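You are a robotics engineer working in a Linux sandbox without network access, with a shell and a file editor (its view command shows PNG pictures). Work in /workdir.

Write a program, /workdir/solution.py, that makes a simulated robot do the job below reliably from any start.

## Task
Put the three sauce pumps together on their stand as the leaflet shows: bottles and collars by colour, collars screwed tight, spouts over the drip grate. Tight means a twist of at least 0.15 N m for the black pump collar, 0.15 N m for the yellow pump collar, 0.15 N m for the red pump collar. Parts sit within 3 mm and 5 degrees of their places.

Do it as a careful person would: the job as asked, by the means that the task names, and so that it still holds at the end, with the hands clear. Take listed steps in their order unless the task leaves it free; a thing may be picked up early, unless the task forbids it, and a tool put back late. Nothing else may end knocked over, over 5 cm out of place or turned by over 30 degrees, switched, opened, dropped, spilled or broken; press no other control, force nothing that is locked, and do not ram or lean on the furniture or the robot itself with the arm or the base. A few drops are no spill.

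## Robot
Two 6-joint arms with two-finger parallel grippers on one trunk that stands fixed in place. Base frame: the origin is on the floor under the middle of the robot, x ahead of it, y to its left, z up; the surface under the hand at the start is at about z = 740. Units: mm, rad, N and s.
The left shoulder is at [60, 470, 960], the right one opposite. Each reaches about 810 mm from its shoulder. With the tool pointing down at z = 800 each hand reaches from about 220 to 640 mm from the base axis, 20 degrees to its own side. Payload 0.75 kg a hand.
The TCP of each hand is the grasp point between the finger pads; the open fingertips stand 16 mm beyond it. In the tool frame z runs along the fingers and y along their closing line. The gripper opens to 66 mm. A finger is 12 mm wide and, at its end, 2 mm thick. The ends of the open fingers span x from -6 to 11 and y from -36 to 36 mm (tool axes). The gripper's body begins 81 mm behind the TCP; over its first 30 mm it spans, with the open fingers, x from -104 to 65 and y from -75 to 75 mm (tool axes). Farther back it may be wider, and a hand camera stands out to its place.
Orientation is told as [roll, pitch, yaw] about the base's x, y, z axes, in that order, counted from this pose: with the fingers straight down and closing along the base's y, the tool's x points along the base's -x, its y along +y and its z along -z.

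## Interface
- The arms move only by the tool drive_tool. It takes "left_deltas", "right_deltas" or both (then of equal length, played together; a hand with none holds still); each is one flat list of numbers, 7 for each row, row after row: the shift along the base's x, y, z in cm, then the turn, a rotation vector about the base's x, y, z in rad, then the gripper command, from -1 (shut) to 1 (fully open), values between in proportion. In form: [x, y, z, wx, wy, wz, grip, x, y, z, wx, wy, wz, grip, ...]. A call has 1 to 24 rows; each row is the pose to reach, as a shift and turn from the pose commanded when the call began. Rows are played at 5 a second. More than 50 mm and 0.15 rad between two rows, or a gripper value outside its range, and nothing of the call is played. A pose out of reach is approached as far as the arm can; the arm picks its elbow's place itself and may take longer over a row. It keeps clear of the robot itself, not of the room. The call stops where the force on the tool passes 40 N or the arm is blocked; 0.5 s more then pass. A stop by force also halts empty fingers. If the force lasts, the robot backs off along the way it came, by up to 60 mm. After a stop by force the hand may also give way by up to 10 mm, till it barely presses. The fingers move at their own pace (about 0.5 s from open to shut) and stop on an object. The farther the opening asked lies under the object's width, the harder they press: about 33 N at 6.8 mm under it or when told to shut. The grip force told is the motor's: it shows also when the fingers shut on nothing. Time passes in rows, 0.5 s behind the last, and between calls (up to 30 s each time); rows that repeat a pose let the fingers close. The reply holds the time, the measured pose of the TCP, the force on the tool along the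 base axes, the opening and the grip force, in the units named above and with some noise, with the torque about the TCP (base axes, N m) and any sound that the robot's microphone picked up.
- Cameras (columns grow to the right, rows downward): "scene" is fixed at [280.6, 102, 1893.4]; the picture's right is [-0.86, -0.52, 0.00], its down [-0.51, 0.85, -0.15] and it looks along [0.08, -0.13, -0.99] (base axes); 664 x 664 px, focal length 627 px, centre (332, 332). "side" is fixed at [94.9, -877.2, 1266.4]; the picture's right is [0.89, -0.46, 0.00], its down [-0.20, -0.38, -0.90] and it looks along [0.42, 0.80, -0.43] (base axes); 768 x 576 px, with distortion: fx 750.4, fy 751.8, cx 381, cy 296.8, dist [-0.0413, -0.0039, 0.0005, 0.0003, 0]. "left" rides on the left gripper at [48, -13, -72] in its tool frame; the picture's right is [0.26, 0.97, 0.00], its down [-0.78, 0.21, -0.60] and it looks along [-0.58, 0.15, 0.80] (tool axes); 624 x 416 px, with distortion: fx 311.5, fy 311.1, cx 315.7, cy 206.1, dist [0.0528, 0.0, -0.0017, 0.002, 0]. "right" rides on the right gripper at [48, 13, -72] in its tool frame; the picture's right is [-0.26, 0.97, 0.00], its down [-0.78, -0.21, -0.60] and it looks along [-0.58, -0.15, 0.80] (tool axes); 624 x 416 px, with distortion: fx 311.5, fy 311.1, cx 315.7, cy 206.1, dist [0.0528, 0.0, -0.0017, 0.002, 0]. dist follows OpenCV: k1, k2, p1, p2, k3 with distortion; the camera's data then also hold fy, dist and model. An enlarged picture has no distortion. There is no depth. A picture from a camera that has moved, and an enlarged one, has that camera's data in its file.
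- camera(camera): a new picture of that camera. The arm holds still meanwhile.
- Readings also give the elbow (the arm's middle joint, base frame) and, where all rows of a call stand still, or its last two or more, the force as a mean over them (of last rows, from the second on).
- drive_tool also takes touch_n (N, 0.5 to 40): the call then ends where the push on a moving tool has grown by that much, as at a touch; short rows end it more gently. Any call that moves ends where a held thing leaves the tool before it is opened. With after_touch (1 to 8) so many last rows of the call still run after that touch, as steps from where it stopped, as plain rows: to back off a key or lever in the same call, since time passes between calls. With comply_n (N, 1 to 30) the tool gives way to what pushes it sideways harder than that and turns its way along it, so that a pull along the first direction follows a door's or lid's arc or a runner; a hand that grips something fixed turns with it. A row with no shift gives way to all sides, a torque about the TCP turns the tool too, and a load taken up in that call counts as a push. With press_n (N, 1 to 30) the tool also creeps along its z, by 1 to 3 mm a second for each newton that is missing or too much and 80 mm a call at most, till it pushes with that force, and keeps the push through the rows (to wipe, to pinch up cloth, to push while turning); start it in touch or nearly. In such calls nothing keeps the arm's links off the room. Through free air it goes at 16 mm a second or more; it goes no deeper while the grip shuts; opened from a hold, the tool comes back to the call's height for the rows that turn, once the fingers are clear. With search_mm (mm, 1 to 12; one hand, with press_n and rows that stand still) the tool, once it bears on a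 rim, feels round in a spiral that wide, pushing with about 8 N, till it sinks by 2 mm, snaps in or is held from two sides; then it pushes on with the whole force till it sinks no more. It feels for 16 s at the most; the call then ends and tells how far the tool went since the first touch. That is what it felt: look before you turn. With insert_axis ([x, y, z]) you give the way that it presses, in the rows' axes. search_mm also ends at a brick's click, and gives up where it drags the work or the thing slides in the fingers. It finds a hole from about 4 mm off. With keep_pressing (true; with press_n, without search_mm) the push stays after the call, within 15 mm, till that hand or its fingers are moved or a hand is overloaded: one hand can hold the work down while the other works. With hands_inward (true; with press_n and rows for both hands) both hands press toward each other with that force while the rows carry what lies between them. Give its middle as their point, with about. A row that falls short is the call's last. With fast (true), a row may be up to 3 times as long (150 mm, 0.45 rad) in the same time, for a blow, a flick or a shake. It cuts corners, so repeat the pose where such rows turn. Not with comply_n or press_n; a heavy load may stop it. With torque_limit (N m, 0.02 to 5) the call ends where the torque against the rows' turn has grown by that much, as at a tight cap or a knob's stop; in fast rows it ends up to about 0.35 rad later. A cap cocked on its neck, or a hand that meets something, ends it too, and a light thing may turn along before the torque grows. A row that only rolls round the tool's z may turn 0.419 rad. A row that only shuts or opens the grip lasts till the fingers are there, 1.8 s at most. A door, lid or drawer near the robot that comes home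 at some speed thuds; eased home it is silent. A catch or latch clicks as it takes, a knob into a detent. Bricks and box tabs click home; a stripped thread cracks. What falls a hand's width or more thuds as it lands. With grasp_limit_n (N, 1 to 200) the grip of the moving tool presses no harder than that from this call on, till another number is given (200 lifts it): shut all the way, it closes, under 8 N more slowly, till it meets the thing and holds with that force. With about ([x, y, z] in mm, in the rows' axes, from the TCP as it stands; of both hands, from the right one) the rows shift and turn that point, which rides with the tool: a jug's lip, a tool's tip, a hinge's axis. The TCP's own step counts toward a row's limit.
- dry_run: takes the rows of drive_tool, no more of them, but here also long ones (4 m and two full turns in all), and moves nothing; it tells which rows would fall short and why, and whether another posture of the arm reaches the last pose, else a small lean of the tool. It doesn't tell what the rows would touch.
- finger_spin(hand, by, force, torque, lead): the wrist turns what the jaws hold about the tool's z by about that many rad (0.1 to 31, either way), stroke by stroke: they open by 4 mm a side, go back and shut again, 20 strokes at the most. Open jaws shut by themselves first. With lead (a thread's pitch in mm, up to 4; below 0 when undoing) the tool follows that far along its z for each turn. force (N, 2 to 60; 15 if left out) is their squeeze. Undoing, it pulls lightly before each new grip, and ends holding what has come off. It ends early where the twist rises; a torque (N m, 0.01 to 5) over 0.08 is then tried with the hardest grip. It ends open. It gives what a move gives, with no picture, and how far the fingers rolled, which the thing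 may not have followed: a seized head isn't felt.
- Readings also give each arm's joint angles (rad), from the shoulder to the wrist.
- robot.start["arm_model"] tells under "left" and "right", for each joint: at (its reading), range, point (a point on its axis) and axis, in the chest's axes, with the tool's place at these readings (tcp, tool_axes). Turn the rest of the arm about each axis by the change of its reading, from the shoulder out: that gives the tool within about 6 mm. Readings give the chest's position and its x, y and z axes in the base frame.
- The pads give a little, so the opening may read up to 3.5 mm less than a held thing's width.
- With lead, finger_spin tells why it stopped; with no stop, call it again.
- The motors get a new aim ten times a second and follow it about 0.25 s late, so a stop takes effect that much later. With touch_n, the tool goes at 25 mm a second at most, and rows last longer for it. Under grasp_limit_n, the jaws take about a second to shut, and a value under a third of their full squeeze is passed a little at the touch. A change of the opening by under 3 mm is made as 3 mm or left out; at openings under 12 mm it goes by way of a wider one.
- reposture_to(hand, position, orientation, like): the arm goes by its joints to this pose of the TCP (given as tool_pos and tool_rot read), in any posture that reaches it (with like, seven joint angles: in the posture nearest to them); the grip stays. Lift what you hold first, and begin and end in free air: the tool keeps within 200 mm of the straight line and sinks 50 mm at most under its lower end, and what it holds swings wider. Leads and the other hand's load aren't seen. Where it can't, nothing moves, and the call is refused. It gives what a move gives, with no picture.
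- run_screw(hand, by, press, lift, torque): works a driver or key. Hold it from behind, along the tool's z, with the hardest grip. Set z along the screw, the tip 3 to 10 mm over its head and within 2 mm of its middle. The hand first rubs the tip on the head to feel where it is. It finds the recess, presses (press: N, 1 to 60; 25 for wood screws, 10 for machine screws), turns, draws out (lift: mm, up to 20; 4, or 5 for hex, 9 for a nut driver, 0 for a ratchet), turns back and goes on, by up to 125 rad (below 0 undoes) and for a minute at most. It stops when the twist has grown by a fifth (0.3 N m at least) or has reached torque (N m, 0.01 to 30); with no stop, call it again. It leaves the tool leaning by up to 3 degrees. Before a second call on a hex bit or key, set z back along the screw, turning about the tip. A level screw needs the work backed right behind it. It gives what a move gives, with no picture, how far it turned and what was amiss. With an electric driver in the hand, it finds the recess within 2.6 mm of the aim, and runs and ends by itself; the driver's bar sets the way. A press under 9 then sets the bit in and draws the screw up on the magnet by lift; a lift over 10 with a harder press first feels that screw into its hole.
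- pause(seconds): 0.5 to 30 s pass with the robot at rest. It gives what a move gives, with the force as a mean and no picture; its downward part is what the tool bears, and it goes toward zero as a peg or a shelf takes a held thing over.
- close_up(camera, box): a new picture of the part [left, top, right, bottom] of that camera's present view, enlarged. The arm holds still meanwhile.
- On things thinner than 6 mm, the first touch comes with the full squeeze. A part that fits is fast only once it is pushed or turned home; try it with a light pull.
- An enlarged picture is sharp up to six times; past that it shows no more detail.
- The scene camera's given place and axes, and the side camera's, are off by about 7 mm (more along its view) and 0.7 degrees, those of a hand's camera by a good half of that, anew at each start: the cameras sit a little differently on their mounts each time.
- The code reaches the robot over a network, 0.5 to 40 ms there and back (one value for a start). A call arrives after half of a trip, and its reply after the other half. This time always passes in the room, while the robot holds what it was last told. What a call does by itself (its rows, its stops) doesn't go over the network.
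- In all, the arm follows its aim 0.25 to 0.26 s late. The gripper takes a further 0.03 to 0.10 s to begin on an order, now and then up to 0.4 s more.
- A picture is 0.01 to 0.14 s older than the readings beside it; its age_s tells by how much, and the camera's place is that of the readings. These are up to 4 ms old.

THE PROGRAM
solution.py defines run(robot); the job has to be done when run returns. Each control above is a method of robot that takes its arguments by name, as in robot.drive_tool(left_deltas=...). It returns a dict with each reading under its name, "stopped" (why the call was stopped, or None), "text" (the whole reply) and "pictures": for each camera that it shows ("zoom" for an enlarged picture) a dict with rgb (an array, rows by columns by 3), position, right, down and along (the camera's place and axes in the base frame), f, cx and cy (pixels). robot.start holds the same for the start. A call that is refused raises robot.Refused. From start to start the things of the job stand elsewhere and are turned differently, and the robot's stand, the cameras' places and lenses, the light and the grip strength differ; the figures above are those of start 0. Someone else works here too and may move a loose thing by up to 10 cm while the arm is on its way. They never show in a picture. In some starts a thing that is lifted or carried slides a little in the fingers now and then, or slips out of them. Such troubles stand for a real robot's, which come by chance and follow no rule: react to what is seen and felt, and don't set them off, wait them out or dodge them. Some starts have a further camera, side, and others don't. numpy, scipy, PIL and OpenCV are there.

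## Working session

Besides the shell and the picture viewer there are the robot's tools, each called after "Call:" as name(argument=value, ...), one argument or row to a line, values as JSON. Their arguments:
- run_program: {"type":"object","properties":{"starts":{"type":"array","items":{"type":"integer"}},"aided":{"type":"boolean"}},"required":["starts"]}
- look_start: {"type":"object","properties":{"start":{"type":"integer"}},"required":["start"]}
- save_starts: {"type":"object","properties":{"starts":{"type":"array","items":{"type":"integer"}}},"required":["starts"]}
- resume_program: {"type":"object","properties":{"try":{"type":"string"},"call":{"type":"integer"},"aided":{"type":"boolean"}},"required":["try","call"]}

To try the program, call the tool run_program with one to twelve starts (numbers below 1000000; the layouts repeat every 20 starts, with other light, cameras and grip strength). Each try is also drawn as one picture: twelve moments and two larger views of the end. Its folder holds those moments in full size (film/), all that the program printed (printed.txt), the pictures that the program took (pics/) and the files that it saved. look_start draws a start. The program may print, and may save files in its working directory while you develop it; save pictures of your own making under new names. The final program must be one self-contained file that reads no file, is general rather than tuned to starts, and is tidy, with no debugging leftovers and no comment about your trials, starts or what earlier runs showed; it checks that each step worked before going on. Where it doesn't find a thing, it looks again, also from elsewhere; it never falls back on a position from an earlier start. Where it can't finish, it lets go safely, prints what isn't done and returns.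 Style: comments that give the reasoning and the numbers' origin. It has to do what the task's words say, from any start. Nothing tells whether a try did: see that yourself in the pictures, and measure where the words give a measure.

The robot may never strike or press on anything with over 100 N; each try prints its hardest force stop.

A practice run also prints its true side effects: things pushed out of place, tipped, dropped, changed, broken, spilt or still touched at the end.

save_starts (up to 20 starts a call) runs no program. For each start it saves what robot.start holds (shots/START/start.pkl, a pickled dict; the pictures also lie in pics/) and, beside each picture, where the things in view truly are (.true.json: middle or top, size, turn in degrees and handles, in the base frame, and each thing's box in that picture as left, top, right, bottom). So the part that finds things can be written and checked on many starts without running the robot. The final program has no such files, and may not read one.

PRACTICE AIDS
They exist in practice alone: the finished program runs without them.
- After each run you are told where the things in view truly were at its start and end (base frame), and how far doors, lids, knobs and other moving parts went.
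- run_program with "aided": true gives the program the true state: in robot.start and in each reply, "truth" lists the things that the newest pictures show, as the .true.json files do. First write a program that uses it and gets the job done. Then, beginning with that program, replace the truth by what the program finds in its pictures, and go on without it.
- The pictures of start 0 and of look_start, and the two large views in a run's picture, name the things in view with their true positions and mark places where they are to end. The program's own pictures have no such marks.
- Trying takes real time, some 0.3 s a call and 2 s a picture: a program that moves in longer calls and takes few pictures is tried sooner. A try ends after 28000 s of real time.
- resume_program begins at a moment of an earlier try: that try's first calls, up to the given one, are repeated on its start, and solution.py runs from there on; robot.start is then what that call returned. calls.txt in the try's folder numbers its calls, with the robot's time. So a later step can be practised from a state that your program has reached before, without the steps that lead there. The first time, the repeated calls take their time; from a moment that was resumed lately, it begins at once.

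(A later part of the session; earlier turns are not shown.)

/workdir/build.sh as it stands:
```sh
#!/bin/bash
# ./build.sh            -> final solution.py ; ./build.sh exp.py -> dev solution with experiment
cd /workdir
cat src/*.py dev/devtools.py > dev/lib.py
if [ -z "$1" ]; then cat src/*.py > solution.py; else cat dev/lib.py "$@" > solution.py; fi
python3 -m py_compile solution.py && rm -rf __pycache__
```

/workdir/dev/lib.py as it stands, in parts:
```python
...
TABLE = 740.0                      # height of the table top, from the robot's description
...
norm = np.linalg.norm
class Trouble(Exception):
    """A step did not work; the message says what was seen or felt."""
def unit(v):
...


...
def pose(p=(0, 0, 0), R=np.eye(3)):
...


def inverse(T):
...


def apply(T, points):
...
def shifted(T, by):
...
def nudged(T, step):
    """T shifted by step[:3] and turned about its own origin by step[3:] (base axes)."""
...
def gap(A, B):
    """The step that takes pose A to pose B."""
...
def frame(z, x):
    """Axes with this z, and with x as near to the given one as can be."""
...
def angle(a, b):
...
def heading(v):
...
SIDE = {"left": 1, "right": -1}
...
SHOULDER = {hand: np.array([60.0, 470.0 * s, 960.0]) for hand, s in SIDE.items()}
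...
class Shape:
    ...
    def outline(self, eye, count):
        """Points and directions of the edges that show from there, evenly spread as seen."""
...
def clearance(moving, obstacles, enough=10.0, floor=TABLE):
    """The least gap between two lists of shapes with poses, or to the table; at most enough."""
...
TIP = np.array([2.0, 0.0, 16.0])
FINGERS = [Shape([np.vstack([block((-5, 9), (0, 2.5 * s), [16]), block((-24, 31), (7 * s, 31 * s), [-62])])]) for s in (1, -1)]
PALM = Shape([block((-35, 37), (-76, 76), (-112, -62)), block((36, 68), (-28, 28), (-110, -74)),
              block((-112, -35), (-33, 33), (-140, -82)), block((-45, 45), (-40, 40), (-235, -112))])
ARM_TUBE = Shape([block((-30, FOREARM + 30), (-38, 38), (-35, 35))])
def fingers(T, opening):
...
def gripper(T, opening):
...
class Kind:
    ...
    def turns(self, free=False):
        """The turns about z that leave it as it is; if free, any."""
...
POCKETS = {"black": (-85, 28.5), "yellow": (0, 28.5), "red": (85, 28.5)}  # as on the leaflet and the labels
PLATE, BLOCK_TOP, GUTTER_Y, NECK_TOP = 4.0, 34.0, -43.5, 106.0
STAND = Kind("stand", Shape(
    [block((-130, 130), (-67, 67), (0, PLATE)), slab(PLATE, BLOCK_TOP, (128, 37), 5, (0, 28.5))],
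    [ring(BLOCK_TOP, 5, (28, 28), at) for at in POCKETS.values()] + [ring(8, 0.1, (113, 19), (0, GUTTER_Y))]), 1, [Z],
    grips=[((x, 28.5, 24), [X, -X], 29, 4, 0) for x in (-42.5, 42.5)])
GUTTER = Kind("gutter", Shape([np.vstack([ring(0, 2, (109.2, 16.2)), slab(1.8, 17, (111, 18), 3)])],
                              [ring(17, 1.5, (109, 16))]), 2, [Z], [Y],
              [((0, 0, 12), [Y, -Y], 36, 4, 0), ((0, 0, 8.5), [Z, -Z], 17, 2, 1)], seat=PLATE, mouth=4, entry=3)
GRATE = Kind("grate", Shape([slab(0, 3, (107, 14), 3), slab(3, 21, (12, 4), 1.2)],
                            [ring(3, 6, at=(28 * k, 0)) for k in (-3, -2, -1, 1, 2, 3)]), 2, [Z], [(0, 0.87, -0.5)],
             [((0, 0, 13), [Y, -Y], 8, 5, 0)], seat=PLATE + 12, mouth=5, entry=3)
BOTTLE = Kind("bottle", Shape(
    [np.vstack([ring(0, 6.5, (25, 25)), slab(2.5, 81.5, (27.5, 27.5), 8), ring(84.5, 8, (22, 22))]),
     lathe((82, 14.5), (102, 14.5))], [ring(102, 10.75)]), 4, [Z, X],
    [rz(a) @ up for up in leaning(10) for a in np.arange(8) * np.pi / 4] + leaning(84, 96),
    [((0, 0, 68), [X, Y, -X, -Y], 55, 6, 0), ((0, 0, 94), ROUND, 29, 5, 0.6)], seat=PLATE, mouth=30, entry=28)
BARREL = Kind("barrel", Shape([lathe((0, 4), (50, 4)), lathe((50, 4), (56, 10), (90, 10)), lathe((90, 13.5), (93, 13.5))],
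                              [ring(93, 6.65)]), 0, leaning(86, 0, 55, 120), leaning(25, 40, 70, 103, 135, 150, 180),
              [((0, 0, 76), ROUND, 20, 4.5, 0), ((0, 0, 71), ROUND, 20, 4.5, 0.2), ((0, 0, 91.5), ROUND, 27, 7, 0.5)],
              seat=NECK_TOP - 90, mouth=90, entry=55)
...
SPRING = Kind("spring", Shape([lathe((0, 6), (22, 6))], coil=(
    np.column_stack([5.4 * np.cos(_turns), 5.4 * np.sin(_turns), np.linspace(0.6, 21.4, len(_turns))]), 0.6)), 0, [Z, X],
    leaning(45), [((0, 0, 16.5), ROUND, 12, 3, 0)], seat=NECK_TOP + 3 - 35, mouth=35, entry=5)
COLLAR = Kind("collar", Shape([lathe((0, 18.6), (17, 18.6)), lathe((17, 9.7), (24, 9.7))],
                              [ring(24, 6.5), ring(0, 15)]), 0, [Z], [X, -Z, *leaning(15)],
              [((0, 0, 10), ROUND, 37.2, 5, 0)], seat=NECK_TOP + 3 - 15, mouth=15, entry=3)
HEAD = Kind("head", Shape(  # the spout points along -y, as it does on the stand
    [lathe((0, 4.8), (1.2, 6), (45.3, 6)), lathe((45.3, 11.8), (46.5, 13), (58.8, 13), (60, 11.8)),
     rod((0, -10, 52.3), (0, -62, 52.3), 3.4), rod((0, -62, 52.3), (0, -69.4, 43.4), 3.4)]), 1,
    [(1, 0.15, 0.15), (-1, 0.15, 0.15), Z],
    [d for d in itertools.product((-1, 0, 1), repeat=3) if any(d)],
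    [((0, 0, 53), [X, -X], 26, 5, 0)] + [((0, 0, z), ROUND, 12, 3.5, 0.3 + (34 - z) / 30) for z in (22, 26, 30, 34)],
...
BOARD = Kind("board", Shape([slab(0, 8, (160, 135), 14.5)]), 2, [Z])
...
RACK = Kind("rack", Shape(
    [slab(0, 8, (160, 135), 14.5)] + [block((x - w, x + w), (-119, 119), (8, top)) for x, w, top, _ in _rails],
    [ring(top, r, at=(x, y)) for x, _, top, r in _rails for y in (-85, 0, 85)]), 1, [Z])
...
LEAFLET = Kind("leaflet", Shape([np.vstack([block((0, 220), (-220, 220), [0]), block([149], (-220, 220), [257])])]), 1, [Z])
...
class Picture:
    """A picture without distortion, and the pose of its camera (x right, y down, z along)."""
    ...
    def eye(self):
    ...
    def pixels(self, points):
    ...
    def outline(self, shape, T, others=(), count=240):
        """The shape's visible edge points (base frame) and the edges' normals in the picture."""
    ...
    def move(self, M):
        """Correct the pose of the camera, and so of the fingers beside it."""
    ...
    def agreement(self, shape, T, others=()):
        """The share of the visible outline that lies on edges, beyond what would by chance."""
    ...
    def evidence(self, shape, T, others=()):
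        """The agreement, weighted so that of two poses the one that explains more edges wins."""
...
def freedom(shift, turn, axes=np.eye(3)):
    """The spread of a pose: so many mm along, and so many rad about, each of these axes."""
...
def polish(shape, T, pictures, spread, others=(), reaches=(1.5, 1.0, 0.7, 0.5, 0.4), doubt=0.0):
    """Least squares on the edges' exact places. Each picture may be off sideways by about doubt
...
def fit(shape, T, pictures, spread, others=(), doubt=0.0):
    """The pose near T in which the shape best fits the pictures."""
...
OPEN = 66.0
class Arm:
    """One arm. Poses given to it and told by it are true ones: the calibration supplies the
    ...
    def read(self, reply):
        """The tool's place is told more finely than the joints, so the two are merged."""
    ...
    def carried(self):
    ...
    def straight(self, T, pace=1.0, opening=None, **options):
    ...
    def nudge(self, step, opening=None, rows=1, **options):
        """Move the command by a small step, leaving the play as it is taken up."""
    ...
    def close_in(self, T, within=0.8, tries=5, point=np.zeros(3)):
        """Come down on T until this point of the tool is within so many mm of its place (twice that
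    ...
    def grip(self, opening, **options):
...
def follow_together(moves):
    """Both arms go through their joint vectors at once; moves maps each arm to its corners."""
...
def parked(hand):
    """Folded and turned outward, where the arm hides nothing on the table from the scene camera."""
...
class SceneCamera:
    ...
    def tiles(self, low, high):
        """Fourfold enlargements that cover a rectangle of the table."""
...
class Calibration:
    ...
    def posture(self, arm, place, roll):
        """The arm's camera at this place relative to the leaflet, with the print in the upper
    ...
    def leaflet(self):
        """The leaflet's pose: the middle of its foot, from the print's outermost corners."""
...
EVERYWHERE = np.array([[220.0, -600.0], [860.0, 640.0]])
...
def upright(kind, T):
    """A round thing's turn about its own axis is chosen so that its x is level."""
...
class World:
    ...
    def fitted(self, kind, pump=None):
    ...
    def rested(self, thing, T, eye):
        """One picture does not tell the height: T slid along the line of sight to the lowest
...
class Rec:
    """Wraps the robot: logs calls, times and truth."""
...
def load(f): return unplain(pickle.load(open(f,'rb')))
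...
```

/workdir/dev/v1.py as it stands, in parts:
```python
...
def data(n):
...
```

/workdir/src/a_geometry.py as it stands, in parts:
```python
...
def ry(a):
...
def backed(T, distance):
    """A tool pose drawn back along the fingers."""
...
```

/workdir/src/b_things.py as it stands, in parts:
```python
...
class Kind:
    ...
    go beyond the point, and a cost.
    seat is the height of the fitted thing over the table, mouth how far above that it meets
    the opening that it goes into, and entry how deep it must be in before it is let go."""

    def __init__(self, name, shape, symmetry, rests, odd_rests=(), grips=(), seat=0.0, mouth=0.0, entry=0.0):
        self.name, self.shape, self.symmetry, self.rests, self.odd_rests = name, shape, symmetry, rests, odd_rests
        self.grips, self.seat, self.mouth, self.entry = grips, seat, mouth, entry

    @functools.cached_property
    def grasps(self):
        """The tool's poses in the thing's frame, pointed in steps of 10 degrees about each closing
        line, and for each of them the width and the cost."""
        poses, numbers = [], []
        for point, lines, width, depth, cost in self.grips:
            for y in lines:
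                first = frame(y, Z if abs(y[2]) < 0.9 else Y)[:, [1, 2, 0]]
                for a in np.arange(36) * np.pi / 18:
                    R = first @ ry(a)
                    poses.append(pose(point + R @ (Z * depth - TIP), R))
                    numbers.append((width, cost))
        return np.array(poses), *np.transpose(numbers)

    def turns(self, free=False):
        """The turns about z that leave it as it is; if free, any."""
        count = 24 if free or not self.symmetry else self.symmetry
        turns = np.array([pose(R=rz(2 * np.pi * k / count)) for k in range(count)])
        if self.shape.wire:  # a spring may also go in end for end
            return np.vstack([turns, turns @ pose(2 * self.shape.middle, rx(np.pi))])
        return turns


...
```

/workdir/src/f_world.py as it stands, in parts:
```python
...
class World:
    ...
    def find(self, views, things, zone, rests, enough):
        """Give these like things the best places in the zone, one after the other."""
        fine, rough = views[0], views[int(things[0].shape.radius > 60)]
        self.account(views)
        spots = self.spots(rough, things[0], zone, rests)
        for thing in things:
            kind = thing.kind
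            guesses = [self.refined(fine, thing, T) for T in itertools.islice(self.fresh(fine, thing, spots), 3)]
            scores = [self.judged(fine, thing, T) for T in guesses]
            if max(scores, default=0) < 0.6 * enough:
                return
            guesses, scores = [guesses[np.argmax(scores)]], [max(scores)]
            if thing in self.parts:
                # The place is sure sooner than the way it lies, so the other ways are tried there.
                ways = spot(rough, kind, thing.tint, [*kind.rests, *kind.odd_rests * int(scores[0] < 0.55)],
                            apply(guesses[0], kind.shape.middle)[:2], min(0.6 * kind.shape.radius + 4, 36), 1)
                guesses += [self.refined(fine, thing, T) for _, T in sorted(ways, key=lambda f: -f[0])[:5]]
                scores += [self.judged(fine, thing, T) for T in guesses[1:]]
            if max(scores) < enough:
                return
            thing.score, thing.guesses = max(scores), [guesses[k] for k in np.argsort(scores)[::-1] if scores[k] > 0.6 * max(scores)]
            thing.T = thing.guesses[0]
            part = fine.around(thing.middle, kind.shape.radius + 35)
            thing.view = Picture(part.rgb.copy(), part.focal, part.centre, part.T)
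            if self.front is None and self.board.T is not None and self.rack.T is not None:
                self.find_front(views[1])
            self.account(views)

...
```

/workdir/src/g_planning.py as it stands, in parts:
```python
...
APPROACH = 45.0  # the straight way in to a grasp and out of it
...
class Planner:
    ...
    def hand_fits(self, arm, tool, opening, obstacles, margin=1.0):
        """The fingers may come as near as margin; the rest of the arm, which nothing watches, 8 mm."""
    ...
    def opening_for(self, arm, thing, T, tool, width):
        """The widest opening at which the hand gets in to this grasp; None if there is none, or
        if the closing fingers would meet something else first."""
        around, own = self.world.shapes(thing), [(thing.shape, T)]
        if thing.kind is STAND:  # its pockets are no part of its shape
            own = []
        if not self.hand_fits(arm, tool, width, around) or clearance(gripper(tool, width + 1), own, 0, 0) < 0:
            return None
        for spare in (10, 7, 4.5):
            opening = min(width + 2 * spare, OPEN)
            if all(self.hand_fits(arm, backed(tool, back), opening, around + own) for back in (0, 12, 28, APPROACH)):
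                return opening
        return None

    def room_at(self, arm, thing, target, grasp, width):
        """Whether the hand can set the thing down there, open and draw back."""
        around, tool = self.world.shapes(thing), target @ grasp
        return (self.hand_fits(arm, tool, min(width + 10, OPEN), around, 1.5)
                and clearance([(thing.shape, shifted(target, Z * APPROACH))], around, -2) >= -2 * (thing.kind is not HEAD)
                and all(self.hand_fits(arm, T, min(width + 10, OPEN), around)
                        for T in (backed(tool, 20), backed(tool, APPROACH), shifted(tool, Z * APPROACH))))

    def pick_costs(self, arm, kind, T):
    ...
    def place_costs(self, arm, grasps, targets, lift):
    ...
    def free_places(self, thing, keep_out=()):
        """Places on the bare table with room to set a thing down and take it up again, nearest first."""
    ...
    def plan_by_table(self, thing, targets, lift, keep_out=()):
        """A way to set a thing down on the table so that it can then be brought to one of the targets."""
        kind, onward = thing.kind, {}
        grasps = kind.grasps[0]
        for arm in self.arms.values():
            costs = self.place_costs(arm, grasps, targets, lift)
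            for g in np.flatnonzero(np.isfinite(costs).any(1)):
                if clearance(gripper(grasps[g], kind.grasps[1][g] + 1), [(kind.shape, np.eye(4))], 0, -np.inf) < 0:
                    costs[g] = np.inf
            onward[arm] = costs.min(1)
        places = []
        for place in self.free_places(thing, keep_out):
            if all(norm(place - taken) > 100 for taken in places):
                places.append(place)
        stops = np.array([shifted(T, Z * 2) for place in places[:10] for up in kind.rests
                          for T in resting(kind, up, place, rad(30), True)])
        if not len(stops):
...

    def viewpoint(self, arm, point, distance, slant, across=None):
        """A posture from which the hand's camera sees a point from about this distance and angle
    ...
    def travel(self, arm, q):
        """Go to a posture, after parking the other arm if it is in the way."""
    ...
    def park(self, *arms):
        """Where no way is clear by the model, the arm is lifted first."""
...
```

```bash
cd /workdir; python3 - <<'EOF'
p='/workdir/src/g_planning.py'; s=open(p).read()
s=s.replace('''                and clearance([(thing.shape, shifted(target, Z * APPROACH))], around, -2) >= -2 * (thing.kind is not HEAD)
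''','')
open(p,'w').write(s)
EOF
cat > src/h_job.py <<'EOF'


# ---------------------------------------------------------------------------
# Taking things, fitting them, and checking each step
# ---------------------------------------------------------------------------

def note(*words):
    pass


def show(name, pictures, shapes):
    pass


def looseness(kind, T, shift, tilt):
    """The spread of a pose. A round thing's turn about its axis does not show, but a spring's does."""
    spread = freedom(shift, 0)
    spread[3:, 3:] = T[:3, :3] * [tilt, tilt, 1.6 if kind.shape.wire else tilt * bool(kind.symmetry)]
    return spread


class Job:
    def __init__(self, robot):
        self.robot = robot
        self.arms = {hand: Arm(robot, hand) for hand in SIDE}
        self.scene = SceneCamera(robot)
        self.world = self.planner = None

    def prepare(self):
        follow_together({arm: [parked(hand)] for hand, arm in self.arms.items()})
        calibration = Calibration(self.scene, self.arms)
        calibration.run()
        self.world = World(self.scene, calibration.leaflet())
        self.planner = Planner(self.world, self.arms)
        follow_together({arm: [parked(hand)] for hand, arm in self.arms.items()})
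        self.survey()

    def survey(self):
        self.planner.park(*self.arms.values())
        self.world.survey(self.scene.tiles(*EVERYWHERE), [arm.load for arm in self.arms.values()])
        note("survey", [(t.name, None if t.T is None else round(t.score, 2)) for t in self.world.things[1:]])

    def picture(self, arm, point, half):
        picture = arm.picture(point, half)
        other = self.planner.other(arm)
        picture.blockers += gripper(other.tool, other.width)
        return picture

    # -- taking a thing ------------------------------------------------------

    def examine(self, arm, thing, guesses, earlier=()):
        """Fit a loose thing to a picture of the hand's camera, together with earlier ones."""
        world, shape = self.world, thing.shape
        picture = self.picture(arm, thing.middle, shape.radius + 18)
        others = world.shapes(thing)
        tilt = min(5 / shape.radius, 0.16) * (thing.kind is not STAND) + 0.01
        shift = [2, 2, 1.5] if earlier else [4.5, 4.5, 2]
        fits = []
        for guess in guesses:
            T = fit(shape, guess, [picture], looseness(thing.kind, guess, shift, tilt), others)
            fits.append((picture.evidence(shape, T, others), T))
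        score, T = max(fits, key=lambda f: f[0])
        note("examine", thing.name, [round(s, 2) for s, _ in fits], gap(thing.T, T))
        show("examine", [picture], [(shape, T)])
        if score < 0.25:
            raise Trouble(f"the {thing.name} is not where it was seen")
        if earlier:
            T = polish(shape, T, [picture, *earlier], looseness(thing.kind, T, 2, tilt), others, doubt=0.6)
            note("  both", gap(thing.T, T))
        # The hand's frame is tied to the scene camera's here, so that what lies around is
        # where the hand expects it: the thing is put on that camera's line of sight, and at rest.
        there = world.rested(thing, shifted(T, thing.middle - apply(T, shape.middle)), self.scene.whole.eye)
        off = (there - T)[:3, 3] * [1, 1, 0.6]
        if thing.view and norm(arm.base + off - SHOULDER[arm.hand]) < 9:
            arm.base, T = arm.base + off, shifted(T, off)
            picture.move(pose(off))
        note("  base", arm.base - SHOULDER[arm.hand])
        thing.T = upright(thing.kind, T)
        thing.guesses = [thing.T]
        return picture

    def look_at(self, thing, arms):
        distance = 130 + thing.shape.radius
        views = [(*self.planner.viewpoint(arm, thing.middle, distance, 0.6), arm) for arm in arms]
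        q, _, arm = min(views, key=lambda view: view[1])
        if q is None:
            raise Trouble(f"no hand can get a close look at the {thing.name}")
        self.planner.travel(arm, q)
        return self.examine(arm, thing, thing.guesses)

    def take(self, plan, picture):
        arm, thing, planner = plan.arm, plan.thing, self.planner
        tool = thing.T @ plan.grasp
        note("take", thing.name, arm.hand, "cost", round(plan.cost, 2), "tool", tool[:3, 3], tool[:3, 2], "grasp", plan.grasp[:3, 3], plan.opening)
        arm.opening = plan.opening
        planner.travel(arm, posture(arm.base, backed(tool, APPROACH)))
        before = thing.T
        self.examine(arm, thing, [before], [picture] * (picture.hand == arm.hand))
        # The grasp goes along with the thing, except for a round thing's turn about its axis.
        moved = thing.T if thing.kind.symmetry else pose(thing.T[:3, 3], frame(thing.T[:3, 2], before[:3, 0]))
        tool = moved @ plan.grasp
        if angle(before[:3, 2], moved[:3, 2]) > 0.2:
            raise Trouble(f"the {thing.name} lies otherwise than it seemed")
        arm.straight(backed(tool, 12), pace=0.4)
        arm.close_in(tool, within=1.0, tries=4)
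        note("  miss", gap(arm.tool, tool))
        arm.grip(0)
        note("  width", arm.width, "of", plan.width)
        if not plan.width - 4.5 < arm.width < plan.width + 2.5:
            raise Trouble(f"the fingers shut to {arm.width} mm on the {thing.name}, not to {plan.width}")
        # Closing has drawn the thing into the middle between the fingers.
        arm.load, arm.grasp = thing, inverse(thing.T) @ arm.tool
        point = apply(inverse(plan.grasp), 0 * X) - apply(inverse(arm.grasp), 0 * X)
        arm.grasp = arm.grasp @ pose(Y * -point[1])
        thing.view = None

    def lift(self, arm):
        arm.straight(shifted(arm.tool, Z * APPROACH), pace=0.4)

    def let_go(self, arm):
        thing = arm.load
        thing.T, arm.load = arm.carried, None
        thing.guesses = [thing.T]
        arm.grip(min(arm.width + 14, OPEN))
        arm.straight(backed(arm.tool, APPROACH), pace=0.4)

    def set_down(self, arm, target):
        self.planner.travel(arm, posture(arm.base, shifted(target, Z * APPROACH) @ arm.grasp))
        arm.straight(shifted(target, Z * 10) @ arm.grasp, pace=0.4)
        arm.close_in(shifted(target, Z * -1.5) @ arm.grasp, within=1.5, tries=2)
        self.let_go(arm)

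    # -- the stand -----------------------------------------------------------

    def stand_places(self):
        """Poses for the stand, with costs, in which each neck is under a hand that points straight
        down: only so can a collar be spun. The nearer, the less turned and the easier, the better."""
        world, places = self.world, []
        fixed = world.shapes(world.stand, *world.parts)
        for dx, dy, turn in itertools.product(np.arange(0, -200, -10), np.arange(-90, 91, 10), (0, -0.1, 0.1, -0.2, 0.2)):
            T = nudged(world.stand.T, [dx, dy, 0, 0, 0, turn])
            necks = apply(T, [(*at, NECK_TOP + 25) for at in POCKETS.values()])
            reach = np.min([norm((necks - arm.base)[:, :2], axis=1) for arm in self.arms.values()], 0).max()
            overhang = -apply(inverse(world.front) @ T, STAND.shape.corners)[:, 0].min()
            if reach < 578 and overhang < 10:
                places.append((np.hypot(dx, dy) / 100 + 3 * abs(turn) + max(reach - 555, 0) / 25, T))
        places.sort(key=lambda place: place[0])
        return [(cost, T) for cost, T in places if clearance([(STAND.shape, shifted(T, Z))], fixed, 8, 0) >= 8]

    def corridor(self, T):
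        start = self.world.stand.T
        return [(STAND.shape, nudged(start, gap(start, T) * share)) for share in np.linspace(0.2, 1, 5)]

    def place_stand(self):
        world, stand = self.world, self.world.stand
        options = []
        for cost, T in self.stand_places()[:60]:
            blockers = [part for part in world.parts if part.T is not None and clearance([(part.shape, part.T)], self.corridor(T), 8, 0) < 8]
            options.append((cost + 1.5 * len(blockers), T, blockers))
        cost, T, blockers = min(options, key=lambda option: option[0])
        note("stand to", T[:3, 3], gap(stand.T, T), cost, [b.name for b in blockers])
        for part in blockers:
            self.regrasp(part, None, 0, self.corridor(T))
        picture = self.look_at(stand, self.arms.values())
        plan = self.planner.plan(stand, T[None])
        if plan is None:
            raise Trouble("no hand can draw the stand nearer")
        self.take(plan, picture)
        arm = plan.arm
        arm.straight(T @ arm.grasp, pace=0.3)
        self.let_go(arm)
        stand.T = T
        self.survey_stand()

    def survey_stand(self):
        stand = self.world.stand
        stand.score = 10
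        self.survey()
        note("stand at", stand.T[:3, 3], heading(stand.T[:3, 0]))

    # -- fitting a part ------------------------------------------------------

    def hosts(self, kind, pump):
        """What a part goes into; the first is the easier to see."""
        world = self.world
        below = {GUTTER: [], GRATE: [GUTTER], BOTTLE: [], BARREL: [BOTTLE], SPRING: [BOTTLE, BARREL],
                 COLLAR: [BOTTLE, BARREL], HEAD: [BOTTLE, COLLAR]}[kind]
        return [world.stand] * (BOTTLE not in below) + [world.fitted(k, pump) for k in below]

    def targets(self, kind, pump):
        """The highest poses in which the part may be let go."""
        poses = shifted(self.world.seat(kind, pump) @ kind.turns(free=kind is HEAD), Z * (kind.mouth - kind.entry))
        if kind is HEAD:
            heads = [(part.shape, part.T) for part in self.world.parts if part.fitted and part.kind is HEAD]
            poses = poses[[clearance([(kind.shape, shifted(T, Z * -10))], heads, 8) >= 8 for T in poses]]
        return poses

    def register(self, arm, picture, hosts, extra=()):
        """Move a picture, and the arm that took it, so that these fitted things are where it shows them."""
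        for host in hosts:
            others = [*self.world.shapes(host, *[a.load for a in self.arms.values()]), *extra]
            first = host is hosts[0]
            spread = freedom(3.5 if first else 0.7, 0.004)
            T = (fit if first else polish)(host.shape, host.T, [picture], spread, others)
            score = picture.agreement(host.shape, T, others)
            off = apply(host.T, host.shape.middle + host.shape.half * Z) - apply(T, host.shape.middle + host.shape.half * Z)
            note("  register", arm.hand, host.name, round(score, 2), off)
            if first and score < 0.2:
                raise Trouble(f"the {host.name} is not where it was")
            picture.move(pose(off))
            arm.base = arm.base + off

    def sight(self, arm, observer, hosts, seat, slack):
        """Find how the held part stands to the opening that it goes into."""
        part = arm.load
        mouth = seat[:3, 3] + Z * part.kind.mouth
        middle = apply(arm.carried, part.shape.middle)
        half = max(norm(middle - mouth) / 2 + part.shape.radius * 0.8 + 10, 42)
        pictures = []
        for looker in [arm, observer] if observer else [arm]:
            pictures.append(self.picture(looker, (mouth + middle) / 2, half))
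            self.register(looker, pictures[-1], hosts, [(part.shape, arm.carried)])
        others, before = self.world.shapes(part), arm.carried
        T = fit(part.shape, before, pictures, looseness(part.kind, before, slack, min(slack / part.shape.radius, 0.12)), others)
        scores = [picture.agreement(part.shape, T, others) for picture in pictures]
        note("sight", part.name, np.array(scores), "in hand", gap(before, T), "to seat", gap(T, seat)[:3], "tilt", T[:2, 2])
        show("sight", pictures, [(part.shape, T)] + [(host.shape, host.T) for host in hosts])
        if max(scores) < 0.2:
            raise Trouble(f"the {part.name} is not in the fingers as it was")
        if not part.kind.symmetry:
            T = pose(T[:3, 3], frame(T[:3, 2], before[:3, 0]))
        arm.grasp = inverse(T) @ arm.tool

    def insert(self, arm, pump):
        world, planner, part = self.world, self.planner, arm.load
        kind, hosts = part.kind, self.hosts(part.kind, pump)
        targets, lift = self.targets(kind, pump), kind.entry + 20
        costs = planner.place_costs(arm, arm.grasp[None], targets, lift)[0]
        if kind is HEAD:
            costs += 0.2 * np.array([angle(T[:3, 0], world.stand.T[:3, 0]) for T in targets])
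        target = next((targets[k] for k in np.argsort(costs) if costs[k] < np.inf
                       and planner.room_at(arm, part, targets[k], arm.grasp, arm.width)), None)
        if target is None:
            raise Trouble(f"the {part.name} cannot be put in as it is held")
        seat = shifted(target, Z * (kind.entry - kind.mouth))
        mouth = seat[:3, 3] + Z * kind.mouth
        planner.travel(arm, posture(arm.base, shifted(seat, Z * (kind.mouth + 20)) @ arm.grasp))
        observer = planner.other(arm)
        q, _ = planner.viewpoint(observer, mouth + Z * 5, 170 + kind.shape.radius / 2, 1.05, unit(mouth - (arm.tool @ arm.mount)[:3, 3]))
        if q is None:
            observer = None
        else:
            planner.travel(observer, q)
        self.sight(arm, observer, hosts, seat, 3)
        for height in (9, 4, 3):
            arm.close_in(shifted(seat, Z * (kind.mouth + height)) @ arm.grasp, 0.6, 3, inverse(arm.grasp)[:3, 3] * 0 + apply(inverse(arm.grasp) @ inverse(seat), seat[:3, 3]))
            self.sight(arm, observer, hosts, seat, 1.2)
            if height < 9 and norm(gap(arm.carried, seat)[:2]) < 0.6:
                break
        checkpoint(self, "above", arm=arm.hand, pump=pump, seat=seat, observer=observer and observer.hand)
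        self.lower(arm, observer, pump, seat)

    def lower(self, arm, observer, pump, seat):
        world, planner, part = self.world, self.planner, arm.load
        kind, hosts = part.kind, self.hosts(part.kind, pump)
        around = world.shapes(part)
        height = next((h for h in np.arange(0, kind.mouth - kind.entry)
                       if planner.hand_fits(arm, shifted(seat, Z * h) @ arm.grasp, min(arm.width + 10, OPEN), around, 1.5)), kind.mouth - kind.entry)
        drop = arm.carried[2, 3] - seat[2, 3] - height
        arm.nudge(np.r_[gap(arm.carried, seat)[:2] * 0.9, -drop, 0, 0, 0], rows=1 + int(drop / 4))
        note("lowered to", height, gap(arm.carried, seat))
        self.sight(arm, observer, hosts, seat, 1.5)
        self.let_go(arm)
        self.check(arm, observer, part, pump, seat)

    def check(self, arm, observer, part, pump, seat):
        world, kind, hosts = self.world, part.kind, self.hosts(part.kind, pump)
        part.T = seat
        pictures = []
        for looker in [arm, observer] if observer else [arm]:
            pictures.append(self.picture(looker, apply(seat, part.shape.middle + part.shape.half * Z * 0.6), max(part.shape.radius + 10, 45)))
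            self.register(looker, pictures[-1], hosts)
        others = world.shapes(part)
        T = fit(part.shape, seat, pictures, looseness(kind, seat, [1.5, 1.5, 4], min(3 / part.shape.radius, 0.08)), others)
        note("check", part.name, np.array([picture.agreement(part.shape, T, others) for picture in pictures]), gap(seat, T))
        show("check", pictures, [(part.shape, T)] + [(host.shape, host.T) for host in hosts])
        part.fitted, part.pump = True, pump

    def regrasp(self, part, targets, lift, keep_out=()):
        picture = self.look_at(part, self.arms.values())
        plan = self.planner.plan_by_table(part, targets, lift, keep_out)
        if plan is None:
            raise Trouble(f"no hand can take the {part.name} as it lies")
        self.take(plan, picture)
        self.lift(plan.arm)
        self.set_down(plan.arm, plan.target)

    def fit_part(self, kind, pump):
        world, planner = self.world, self.planner
        parts = [part for part in world.parts if part.kind is kind and not part.fitted and part.T is not None
                 and (part.tint not in POCKETS or kind is GUTTER or part.tint == pump)]
        if not parts:
            raise Trouble(f"no {kind.name} is in sight")
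        targets, lift = self.targets(kind, pump), kind.entry + 20
        plans = [planner.plan(part, targets, lift) for part in parts]
        note("plans", [p and (p.arm.hand, round(p.cost, 2)) for p in plans])
        part, plan = min(zip(parts, plans), key=lambda pair: pair[1].cost if pair[1] else np.inf)
        for _ in range(3):
            picture = self.look_at(part, [plan.arm] if plan else self.arms.values())
            plan = planner.plan(part, targets, lift)
            if plan:
                break
            self.regrasp(part, targets, lift)
        else:
            raise Trouble(f"no hand can bring the {part.name} to its place")
        self.take(plan, picture)
        self.lift(plan.arm)
        self.insert(plan.arm, pump)


STEPS = [(GUTTER, None), (GRATE, None), *itertools.product((BOTTLE, BARREL, SPRING, COLLAR), POCKETS),
         *itertools.product([HEAD], ("yellow", "black", "red"))]
EOF
cat >> dev/devtools.py <<'EOF'

_log=None; _shown=0; _robot=None
def note(*words):
    global _log
    if _log is None: _log=open('log.txt','a')
    print(f"[{_robot.n if _robot else 0} t{_robot.t if _robot else 0:.0f} c{time.process_time():.0f}]",*words,file=_log,flush=True)
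def drawn(P,items,count=900):
    im=np.uint8(255*(P.rgb/255)**.8)
    for k,(s,T) in enumerate(items):
        pts,_=P.outline(s,T,[o for j,o in enumerate(items) if j!=k],count if k==0 else count//2)
        for u in P.pixels(pts): im[int(np.clip(round(u[1]),0,im.shape[0]-1)),int(np.clip(round(u[0]),0,im.shape[1]-1))]=(0,255,0) if k==0 else (0,200,255)
    return im
def show(name,pictures,shapes):
    global _shown
    _shown+=1; os.makedirs('show',exist_ok=True); tag=f'show/{_robot.n if _robot else 0:04d}_{name}'
    cv2.imwrite(tag+'.jpg',np.hstack([drawn(P,shapes) for P in pictures])[:,:,::-1],[cv2.IMWRITE_JPEG_QUALITY,90])
    pickle.dump(dict(pics=[(cv2.imencode('.png',P.rgb)[1],P.focal,P.centre,P.T,[(ALLSHAPES.index(s),T) for s,T in P.blockers]) for P in pictures],
                     shapes=[(ALLSHAPES.index(s),T) for s,T in shapes],
                     world=[(ALLSHAPES.index(s),T) for s,T in _robot.job.world.shapes()] if _robot else []),open(tag+'.pkl','wb'))
KINDS=[STAND,GUTTER,GRATE,BOTTLE,BARREL,SPRING,COLLAR,HEAD,BOARD,RACK,LEAFLET]
ALLSHAPES=[k.shape for k in KINDS]+FINGERS+[PALM,ARM_TUBE]
def unshow(f):
    d=pickle.load(open(f,'rb')); g=lambda l:[(ALLSHAPES[i],T) for i,T in l]
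    return [Picture(cv2.imdecode(b,1),f,c,T,g(bl)) for b,f,c,T,bl in d['pics']],g(d['shapes']),g(d['world'])
def checkpoint(job,name,**extra):
    w=job.world; os.makedirs('state',exist_ok=True)
    arms={h:{k:(w.things.index(v) if isinstance(v,Thing) else v) for k,v in a.__dict__.items() if k not in('robot','lens','reply')} for h,a in job.arms.items()}
    things=[{k:(bool(v) if k=='view' else v) for k,v in t.__dict__.items() if k not in('kind','shape')} for t in w.things]
    lens={h:(a.lens.focal,a.lens.centre,a.lens.size) for h,a in job.arms.items()}
    W=job.scene.whole
    pickle.dump(dict(arms=arms,things=things,lens=lens,front=w.front,scene=(W.focal,W.centre,W.size,W.T),extra=extra,truth=_robot.truth),open(f'state/{_robot.n:04d}_{name}.pkl','wb'))
    note('CHECKPOINT',name,_robot.n)
def restore(robot,f):
    d=pickle.load(open(f,'rb')); job=Job.__new__(Job); job.robot=robot
    blank=lambda f,c,size,T: Picture(np.zeros((size[1],size[0],3),np.uint8),f,c,T)
    job.scene=SceneCamera.__new__(SceneCamera); job.scene.robot=robot; job.scene.whole=blank(*d['scene'])
    job.world=w=World(job.scene,d['things'][0]['T']); w.front=d['front']
    for t,s in zip(w.things,d['things']): t.__dict__.update(s)
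    job.arms={}
    for h,s in d['arms'].items():
        a=job.arms[h]=Arm.__new__(Arm); a.__dict__.update(s); a.robot=robot; a.lens=blank(*d['lens'][h],np.eye(4))
        a.load=None if a.load is None else w.things[a.load]
    job.planner=Planner(w,job.arms)
    return job,d['extra']
def begin(robot,state=None):
    global _robot
    _robot=robot=Rec(robot)
    if state:
        robot.n=int(os.path.basename(state)[:4]); job,extra=restore(robot,state)
    else: job,extra=Job(robot),{}
    robot.job=job
    return job,extra
EOF
cat > dev/j1.py <<'EOF'
def run(robot):
    job,_=begin(robot)
    job.prepare(); checkpoint(job,'surveyed')
    job.place_stand(); checkpoint(job,'stand')
    for kind,pump in STEPS[:5]:
        job.fit_part(kind,pump); checkpoint(job,f'{kind.name}_{pump}')
EOF
./build.sh dev/j1.py
cat > dev/p1.py <<'EOF'
from v1 import *
import lib
lib.note=print
n=int(sys.argv[1]); d=data(n)
m,nr=d['plane']; R=frame(Z,-nr); foot=m+Z*(TABLE-m[2]); L=pose(foot+R[:,0]*((m-foot)@nr/(R[:,0]@nr)),R)
class S: whole=d['whole']
f=f'/tmp/w{n}.pkl'; w=World(S,L)
if os.path.exists(f):
    st=pickle.load(open(f,'rb')); w.front=st[0]
    for t,T in zip(w.things,st[1]): t.T=T
else:
    w.survey([d['mosaic']]); pickle.dump((w.front,[t.T for t in w.things]),open(f,'wb'))
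arms={}
for h in SIDE:
    a=arms[h]=Arm.__new__(Arm); a.hand=h; a.base=SHOULDER[h]; a.offsets=np.zeros(6); a.motors=parked(h); a.load=None; a.width=66; a.mount=d['cal'][h][1]
job=Job.__new__(Job); job.arms=arms; job.world=w; job.planner=pl=Planner(w,arms); job.scene=S
t0=time.time(); options=[]
for cost,T in job.stand_places()[:60]:
    b=[p for p in w.parts if p.T is not None and clearance([(p.shape,p.T)],job.corridor(T),8,0)<8]; options.append((cost+1.5*len(b),T,b))
cost,T,b=min(options,key=lambda o:o[0]); print('stand',T[:3,3],gap(w.stand.T,T),round(cost,2),[x.name for x in b],round(time.time()-t0,1))
def say(p): return p and f"{p.arm.hand} c{p.cost:.2f} pick tilt {np.degrees(angle((p.thing.T@p.grasp)[:3,2],-Z)):.0f} place tilt {np.degrees(angle((p.target@p.grasp)[:3,2],-Z)):.0f} open {p.opening}/{p.width} at {(p.grasp@np.r_[TIP-4*Z,1])[2]:.0f}"
t0=time.time(); print(say(pl.plan(w.stand,T[None])),round(time.time()-t0,1))
w.stand.T=T
for x in b: x.T=shifted(x.T,Y*-400) if 0 else x.T
for kind,pump in STEPS:
    parts=[p for p in w.parts if p.kind is kind and not p.fitted and p.T is not None and (p.tint not in POCKETS or kind is GUTTER or p.tint==pump)]
    t0=time.time(); targets,lift=job.targets(kind,pump),kind.entry+20
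    plans=[pl.plan(p,targets,lift) for p in parts]
    part,plan=min(zip(parts,plans),key=lambda x:x[1].cost if x[1] else np.inf)
    s=''
    if not plan:
        plan=pl.plan_by_table(part,targets,lift); s=f'TABLE {part.middle} {plan and plan.target[:3,3]}'
    print(kind.name,pump,say(plan),s,round(time.time()-t0,1))
    part.T=w.seat(kind,pump); part.fitted=True; part.pump=pump
EOF
python3 dev/p1.py 0 & python3 dev/p1.py 5 > /tmp/o5; wait; cat /tmp/o5
```

```text
stand [346.04  23.27 740.13] [-160.    10.     0.     0.     0.    -0.1] 1.9 [] 0.7
left c0.39 pick tilt 20 place tilt 20 open 49/29 at 24 0.0
gutter None None TABLE [430.36 350.23 759.04] None 1.3
grate None left c0.07 pick tilt 1 place tilt 0 open 28/8 at 12  0.0
bottle black left c0.05 pick tilt 1 place tilt 0 open 66.0/55.0 at 66  0.0
bottle yellow left c0.42 pick tilt 21 place tilt 30 open 66.0/55.0 at 66  0.0
bottle red left c0.24 pick tilt 18 place tilt 20 open 66.0/55.0 at 66  0.0
barrel black right c0.94 pick tilt 18 place tilt 60 open 40.0/20.0 at 71  0.3
barrel yellow right c1.29 pick tilt 15 place tilt 70 open 40.0/20.0 at 66  0.2
barrel red right c1.38 pick tilt 11 place tilt 80 open 40.0/20.0 at 76  0.1
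spring black right c0.33 pick tilt 12 place tilt 30 open 32.0/12.0 at 17  0.9
spring yellow right c0.31 pick tilt 7 place tilt 10 open 32.0/12.0 at 17  0.4
spring red right c0.13 pick tilt 10 place tilt 10 open 32.0/12.0 at 17  0.1
collar black left c0.04 pick tilt 1 place tilt 0 open 57.2/37.2 at 9  0.1
collar yellow left c0.04 pick tilt 1 place tilt 0 open 57.2/37.2 at 9  0.0
collar red left c0.21 pick tilt 18 place tilt 20 open 57.2/37.2 at 9  0.0
head yellow right c1.46 pick tilt 19 place tilt 60 open 32.0/12.0 at 26  0.6
head black None TABLE [ 451.62 -253.74  757.22] None 41.1
head red right c1.50 pick tilt 14 place tilt 70 open 32.0/12.0 at 30  0.1
stand [365.52  24.87 740.07] [-140.    50.     0.    -0.    -0.     0.1] 1.79 [] 0.8
right c0.26 pick tilt 20 place tilt 20 open 49/29 at 24 0.0
gutter None None TABLE [410.84 306.52 759.29] None 1.6
grate None left c0.19 pick tilt 10 place tilt 10 open 28/8 at 12  0.0
bottle black left c1.17 pick tilt 22 place tilt 20 open 66.0/55.0 at 66  0.1
bottle yellow left c0.24 pick tilt 21 place tilt 20 open 66.0/55.0 at 66  0.0
bottle red left c0.24 pick tilt 20 place tilt 20 open 66.0/55.0 at 66  0.0
barrel black right c1.41 pick tilt 11 place tilt 80 open 40.0/20.0 at 76  0.3
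barrel yellow right c1.89 pick tilt 11 place tilt 80 open 40.0/20.0 at 76  0.1
barrel red None TABLE [ 649.02 -257.76  753.02] None 17.2
spring black right c0.33 pick tilt 22 place tilt 30 open 32.0/12.0 at 17  0.5
spring yellow right c0.26 pick tilt 13 place tilt 10 open 32.0/12.0 at 17  0.4
spring red right c0.50 pick tilt 11 place tilt 0 open 32.0/12.0 at 17  0.2
collar black left c0.06 pick tilt 2 place tilt 0 open 57.2/37.2 at 9  0.1
collar yellow left c0.05 pick tilt 2 place tilt 0 open 57.2/37.2 at 9  0.0
collar red left c0.21 pick tilt 18 place tilt 20 open 57.2/37.2 at 9  0.0
head yellow right c1.57 pick tilt 21 place tilt 70 open 32.0/12.0 at 30  1.9
head black None TABLE [ 404.17 -407.55  760.04] None 42.5
head red right c3.50 pick tilt 9 place tilt 90 open 21.0/12.0 at 34  1.0
```

```bash
cd /workdir; cat > dev/p2.py <<'EOF'
from v1 import *
for kind in (GUTTER,BARREL,HEAD,SPRING):
    G,W,C=kind.grasps; t0=time.time()
    ok=np.array([clearance(gripper(g,w+1),[(kind.shape,np.eye(4))],0,-np.inf)>=0 for g,w in zip(G,W)])
    print(kind.name,len(G),ok.sum(),time.time()-t0)
    k=0
    for point,lines,width,depth,cost in kind.grips:
        m=ok[k:k+36*len(lines)].reshape(len(lines),36); 
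        print(point,width,depth)
        tl=np.degrees(np.arccos(np.clip(-G[k:k+36,2,2],-1,1))).round()
        if k==0: print(tl.astype(int))
        for row in m[::max(len(lines)//12,1)][:(12 if kind is HEAD else 1)]: print('   ',''.join('#' if v else '.' for v in row))
        k+=36*len(lines)
EOF
python3 dev/p2.py
```

```text
gutter 144 80 0.08903932571411133
(0, 0, 12) 36 4
[180 170 160 150 140 130 120 110 100  90  80  70  60  50  40  30  20  10   0  10  20  30  40  50  60  70  80  90 100 110 120 130 140 150 160 170]
    ######........##########........####
(0, 0, 8.5) 17 2
    ######........##########........####
barrel 5184 3656 1.9722535610198975
(0, 0, 66) 20 4.5
[180 170 160 150 140 130 120 110 100  90  80  70  60  50  40  30  20  10   0  10  20  30  40  50  60  70  80  90 100 110 120 130 140 150 160 170]
    ##############.........#############
(0, 0, 71) 20 4.5
    #############...........############
(0, 0, 76) 20 4.5
    ..##########.............##########.
(0, 0, 91.5) 27 7
    ...##############################...
head 5256 3124 2.7745330333709717
(0, 0, 53) 26 5
[180 170 160 150 140 130 120 110 100  90  80  70  60  50  40  30  20  10   0  10  20  30  40  50  60  70  80  90 100 110 120 130 140 150 160 170]
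    ####################################
    ####################################
(0, 0, 22) 12 3.5
    #############...........############
    #############...........############
    #########...............############
    ##########..#...........############
    #########...............############
    #############...........############
    #############...........############
    #############...........############
    #############...............########
    #############...........#..#########
    #############...............########
    #############...........############
(0, 0, 26) 12 3.5
    #############............###########
    #############............###########
    #########................###########
    #############............###########
    #########................###########
    #############............###########
    #############............###########
    #############............###########
    #############...............########
    #############............###########
    #############...............########
    #############............###########
(0, 0, 30) 12 3.5
    ############..............##########
    ############..............##########
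    #########.................##########
    ############..............##########
    #########.................##########
    ############..............##########
    ############..............##########
    ############..............##########
    ############................########
    ############..............##########
    ############................########
    ############..............##########
(0, 0, 34) 12 3.5
    ##########.................#########
    ##########.................#########
    ########...................#########
    ##########.................#########
    ########...................#########
    ##########.................#########
    ##########.................#########
    ##########.................#########
    ##########...................#######
    ##########.................#########
    ##########...................#######
    ##########.................#########
spring 5184 5184 1.3803119659423828
(0, 0, 5.5) 12 3.5
[180 170 160 150 140 130 120 110 100  90  80  70  60  50  40  30  20  10   0  10  20  30  40  50  60  70  80  90 100 110 120 130 140 150 160 170]
    ####################################
(0, 0, 5.5) 12 1
    ####################################
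(0, 0, 16.5) 12 3.5
    ####################################
(0, 0, 16.5) 12 1
    ####################################
```

```bash
cd /workdir; python3 - <<'EOF'
p='/workdir/src/b_things.py'; s=open(p).read()
old=s[s.index('    @functools.cached_property\n    def grasps'):s.index('    def turns(')]
new='''    @functools.cached_property
    def grasps(self):
        """The tool's poses in the thing's frame, pointed in steps of 10 degrees about each closing
        line, and for each of them the width and the cost. Those are left out in which the
        hand would meet another part of the thing first."""
        poses, numbers, own = [], [], [(self.shape, np.eye(4))] * (self is not STAND)
        for point, lines, width, depth, cost in self.grips:
            for a in np.arange(36) * np.pi / 18:
                for y in lines:
                    R = frame(y, Z if abs(y[2]) < 0.9 else Y)[:, [1, 2, 0]] @ ry(a)
                    T = pose(point + R @ (Z * depth - TIP), R)
                    if self.symmetry or y is lines[0]:
                        free = clearance(gripper(T, width + 1), own, 0, -np.inf) >= 0
                    if free:
                        poses.append(T)
                        numbers.append((width, cost))
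        return np.array(poses), *np.transpose(numbers)

'''
s=s.replace(old,new).replace("count = 24 if free","count = 18 if free")
open(p,'w').write(s)
p='/workdir/src/g_planning.py'; s=open(p).read()
s=s.replace('''        if not self.hand_fits(arm, tool, width, around) or clearance(gripper(tool, width + 1), own, 0, 0) < 0:
''','''        if not self.hand_fits(arm, tool, width, around):
''')
old=s[s.index("        kind, onward = thing.kind, {}"):s.index("        places = []\n")]
s=s.replace(old,'''        kind = thing.kind
        onward = {arm: self.place_costs(arm, kind.grasps[0], targets, lift).min(1) for arm in self.arms.values()}
''')
open(p,'w').write(s)
p='/workdir/src/h_job.py'; s=open(p).read()
s=s.replace('''(BOTTLE, BARREL, SPRING, COLLAR), POCKETS),
         *itertools.product([HEAD], ("yellow", "black", "red"))]''','''(BOTTLE, BARREL, SPRING, COLLAR, HEAD), POCKETS)]''')
open(p,'w').write(s)
EOF
./build.sh dev/j1.py; python3 - <<'EOF'
s=open('/workdir/dev/p1.py').read()
s=s.replace("for kind,pump in STEPS:","""import collections
cnt=collections.Counter()
for nm in ('opening_for','room_at'):
    def wrapf(f,nm):
        def g(*a):
            r=f(*a); cnt[nm,bool(r)]+=1; return r
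        return g
    setattr(pl,nm,wrapf(getattr(pl,nm),nm))
for kind,pump in STEPS:
    cnt.clear()""").replace("s,round(time.time()-t0,1))\n    part.T","s,round(time.time()-t0,1),dict(cnt) if time.time()-t0>.5 else '',part.T[:3,2] if s else '')\n    part.T")
open('/workdir/dev/p1.py','w').write(s)
EOF
python3 dev/p1.py 0 & python3 dev/p1.py 5 > /tmp/o5; wait; cat /tmp/o5
```

```text
stand [346.04  23.27 740.13] [-160.    10.     0.     0.     0.    -0.1] 1.9 [] 0.8
left c0.39 pick tilt 20 place tilt 20 open 49/29 at 24 0.0
gutter None None TABLE [430.36 350.23 759.04] None 1.2 {('opening_for', True): 26, ('room_at', False): 32, ('opening_for', False): 7, ('room_at', True): 4} [-0.11  0.    0.99]
grate None left c0.07 pick tilt 1 place tilt 0 open 28/8 at 12  0.1  
bottle black left c0.05 pick tilt 1 place tilt 0 open 66.0/55.0 at 66  1.3 {('opening_for', True): 1, ('room_at', True): 1} 
bottle yellow left c0.42 pick tilt 21 place tilt 30 open 66.0/55.0 at 66  0.0  
bottle red left c0.24 pick tilt 18 place tilt 20 open 66.0/55.0 at 66  0.0  
barrel black right c0.94 pick tilt 18 place tilt 60 open 40.0/20.0 at 71  0.5 {('opening_for', True): 5, ('room_at', True): 4, ('room_at', False): 3, ('opening_for', False): 1} 
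barrel yellow right c1.28 pick tilt 15 place tilt 70 open 40.0/20.0 at 66  0.1  
barrel red right c1.37 pick tilt 11 place tilt 80 open 40.0/20.0 at 76  0.1  
spring black right c0.33 pick tilt 12 place tilt 30 open 32.0/12.0 at 17  1.2 {('opening_for', False): 355, ('opening_for', True): 2, ('room_at', True): 2} 
spring yellow right c0.31 pick tilt 7 place tilt 10 open 32.0/12.0 at 17  0.3  
spring red right c0.13 pick tilt 10 place tilt 10 open 32.0/12.0 at 17  0.1  
collar black left c0.04 pick tilt 1 place tilt 0 open 57.2/37.2 at 9  0.1  
collar yellow left c0.04 pick tilt 1 place tilt 0 open 57.2/37.2 at 9  0.0  
collar red left c0.21 pick tilt 18 place tilt 20 open 57.2/37.2 at 9  0.0  
head black right c1.47 pick tilt 19 place tilt 60 open 32.0/12.0 at 26  4.3 {('opening_for', True): 3, ('room_at', True): 3} 
head yellow right c1.51 pick tilt 24 place tilt 60 open 32.0/12.0 at 26  0.1  
head red right c1.56 pick tilt 19 place tilt 60 open 32.0/12.0 at 26  0.1  
stand [365.52  24.87 740.07] [-140.    50.     0.    -0.    -0.     0.1] 1.79 [] 0.8
right c0.26 pick tilt 20 place tilt 20 open 49/29 at 24 0.0
gutter None None TABLE [410.84 306.52 759.29] None 1.4 {('opening_for', True): 24, ('room_at', False): 27, ('opening_for', False): 4, ('room_at', True): 3} [-0.11  0.01  0.99]
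grate None left c0.19 pick tilt 10 place tilt 10 open 28/8 at 12  0.1  
bottle black left c1.17 pick tilt 22 place tilt 20 open 66.0/55.0 at 66  1.3 {('opening_for', False): 4, ('opening_for', True): 1, ('room_at', True): 1} 
bottle yellow left c0.24 pick tilt 21 place tilt 20 open 66.0/55.0 at 66  0.0  
bottle red left c0.24 pick tilt 20 place tilt 20 open 66.0/55.0 at 66  0.0  
barrel black right c1.42 pick tilt 11 place tilt 80 open 40.0/20.0 at 76  0.5  
barrel yellow right c1.88 pick tilt 11 place tilt 80 open 40.0/20.0 at 76  0.1  
barrel red None TABLE [ 649.02 -257.76  753.02] None 11.4 {} [0.97 0.23 0.01]
spring black right c0.33 pick tilt 22 place tilt 30 open 32.0/12.0 at 17  0.7 {('opening_for', True): 2, ('room_at', True): 2, ('opening_for', False): 125} 
spring yellow right c0.27 pick tilt 13 place tilt 10 open 32.0/12.0 at 17  0.4  
spring red right c0.50 pick tilt 11 place tilt 0 open 32.0/12.0 at 17  0.2  
collar black left c0.06 pick tilt 2 place tilt 0 open 57.2/37.2 at 9  0.1  
collar yellow left c0.05 pick tilt 2 place tilt 0 open 57.2/37.2 at 9  0.0  
collar red left c0.21 pick tilt 18 place tilt 20 open 57.2/37.2 at 9  0.0  
head black right c1.58 pick tilt 31 place tilt 60 open 32.0/12.0 at 26  4.2 {('opening_for', True): 25, ('room_at', True): 4, ('room_at', False): 3, ('opening_for', False): 151} 
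head yellow right c2.59 pick tilt 21 place tilt 90 open 32.0/12.0 at 34  1.1 {('opening_for', True): 25, ('room_at', False): 7, ('room_at', True): 3, ('opening_for', False): 155} 
head red right c3.51 pick tilt 9 place tilt 90 open 21.0/12.0 at 34  0.7 {('opening_for', False): 126, ('opening_for', True): 5, ('room_at', False): 4, ('room_at', True): 1} 
```

```bash
cd /workdir; sed -n '1,/^w.stand.T=T/p' dev/p1.py > dev/p3.py; cat >> dev/p3.py <<'EOF'
g=w.parts[0]; tg=job.targets(GUTTER,None)
G=GUTTER.grasps[0]; k=np.argmin(G[:,2,2]); tool=tg[0]@G[k]; a=arms['left']
for o,T in w.shapes(g): 
    c=clearance(fingers(tool,46),[(o,T)],10)
    if c<10: print(ALLSHAPES.index(o),c)
print(inverse(w.stand.T)@tool)
b=[p for p in w.parts if p.kind is BARREL]
for p in b:
    c=pl.pick_costs(arms['right'],BARREL,p.T); print(p.middle,p.T[:3,2],np.isfinite(c).sum(),c.min())
t0=time.time(); L=list(pl.free_places(b[0])); print(len(L),time.time()-t0)
EOF
python3 dev/p3.py 5
```

```text
stand [365.52  24.87 740.07] [-140.    50.     0.    -0.    -0.     0.1] 1.79 [] 0.8
right c0.26 pick tilt 20 place tilt 20 open 49/29 at 24 0.0
0 1.403173517233208
[[ -1.   -0.    0.    2. ]
 [  0.    1.   -0.  -43.5]
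 [ -0.    0.   -1.   29. ]
 [  0.    0.    0.    1. ]]
[ 613.29 -422.34  758.04] [ 0.36 -0.93 -0.01] 244 0.037984031875453746
[ 649.02 -257.76  753.02] [0.97 0.23 0.01] 66 0.25884888387659855
[ 652.89 -337.91  749.45] [ 0.3  -0.95  0.09] 142 0.590426267405295
52 0.644404411315918
```

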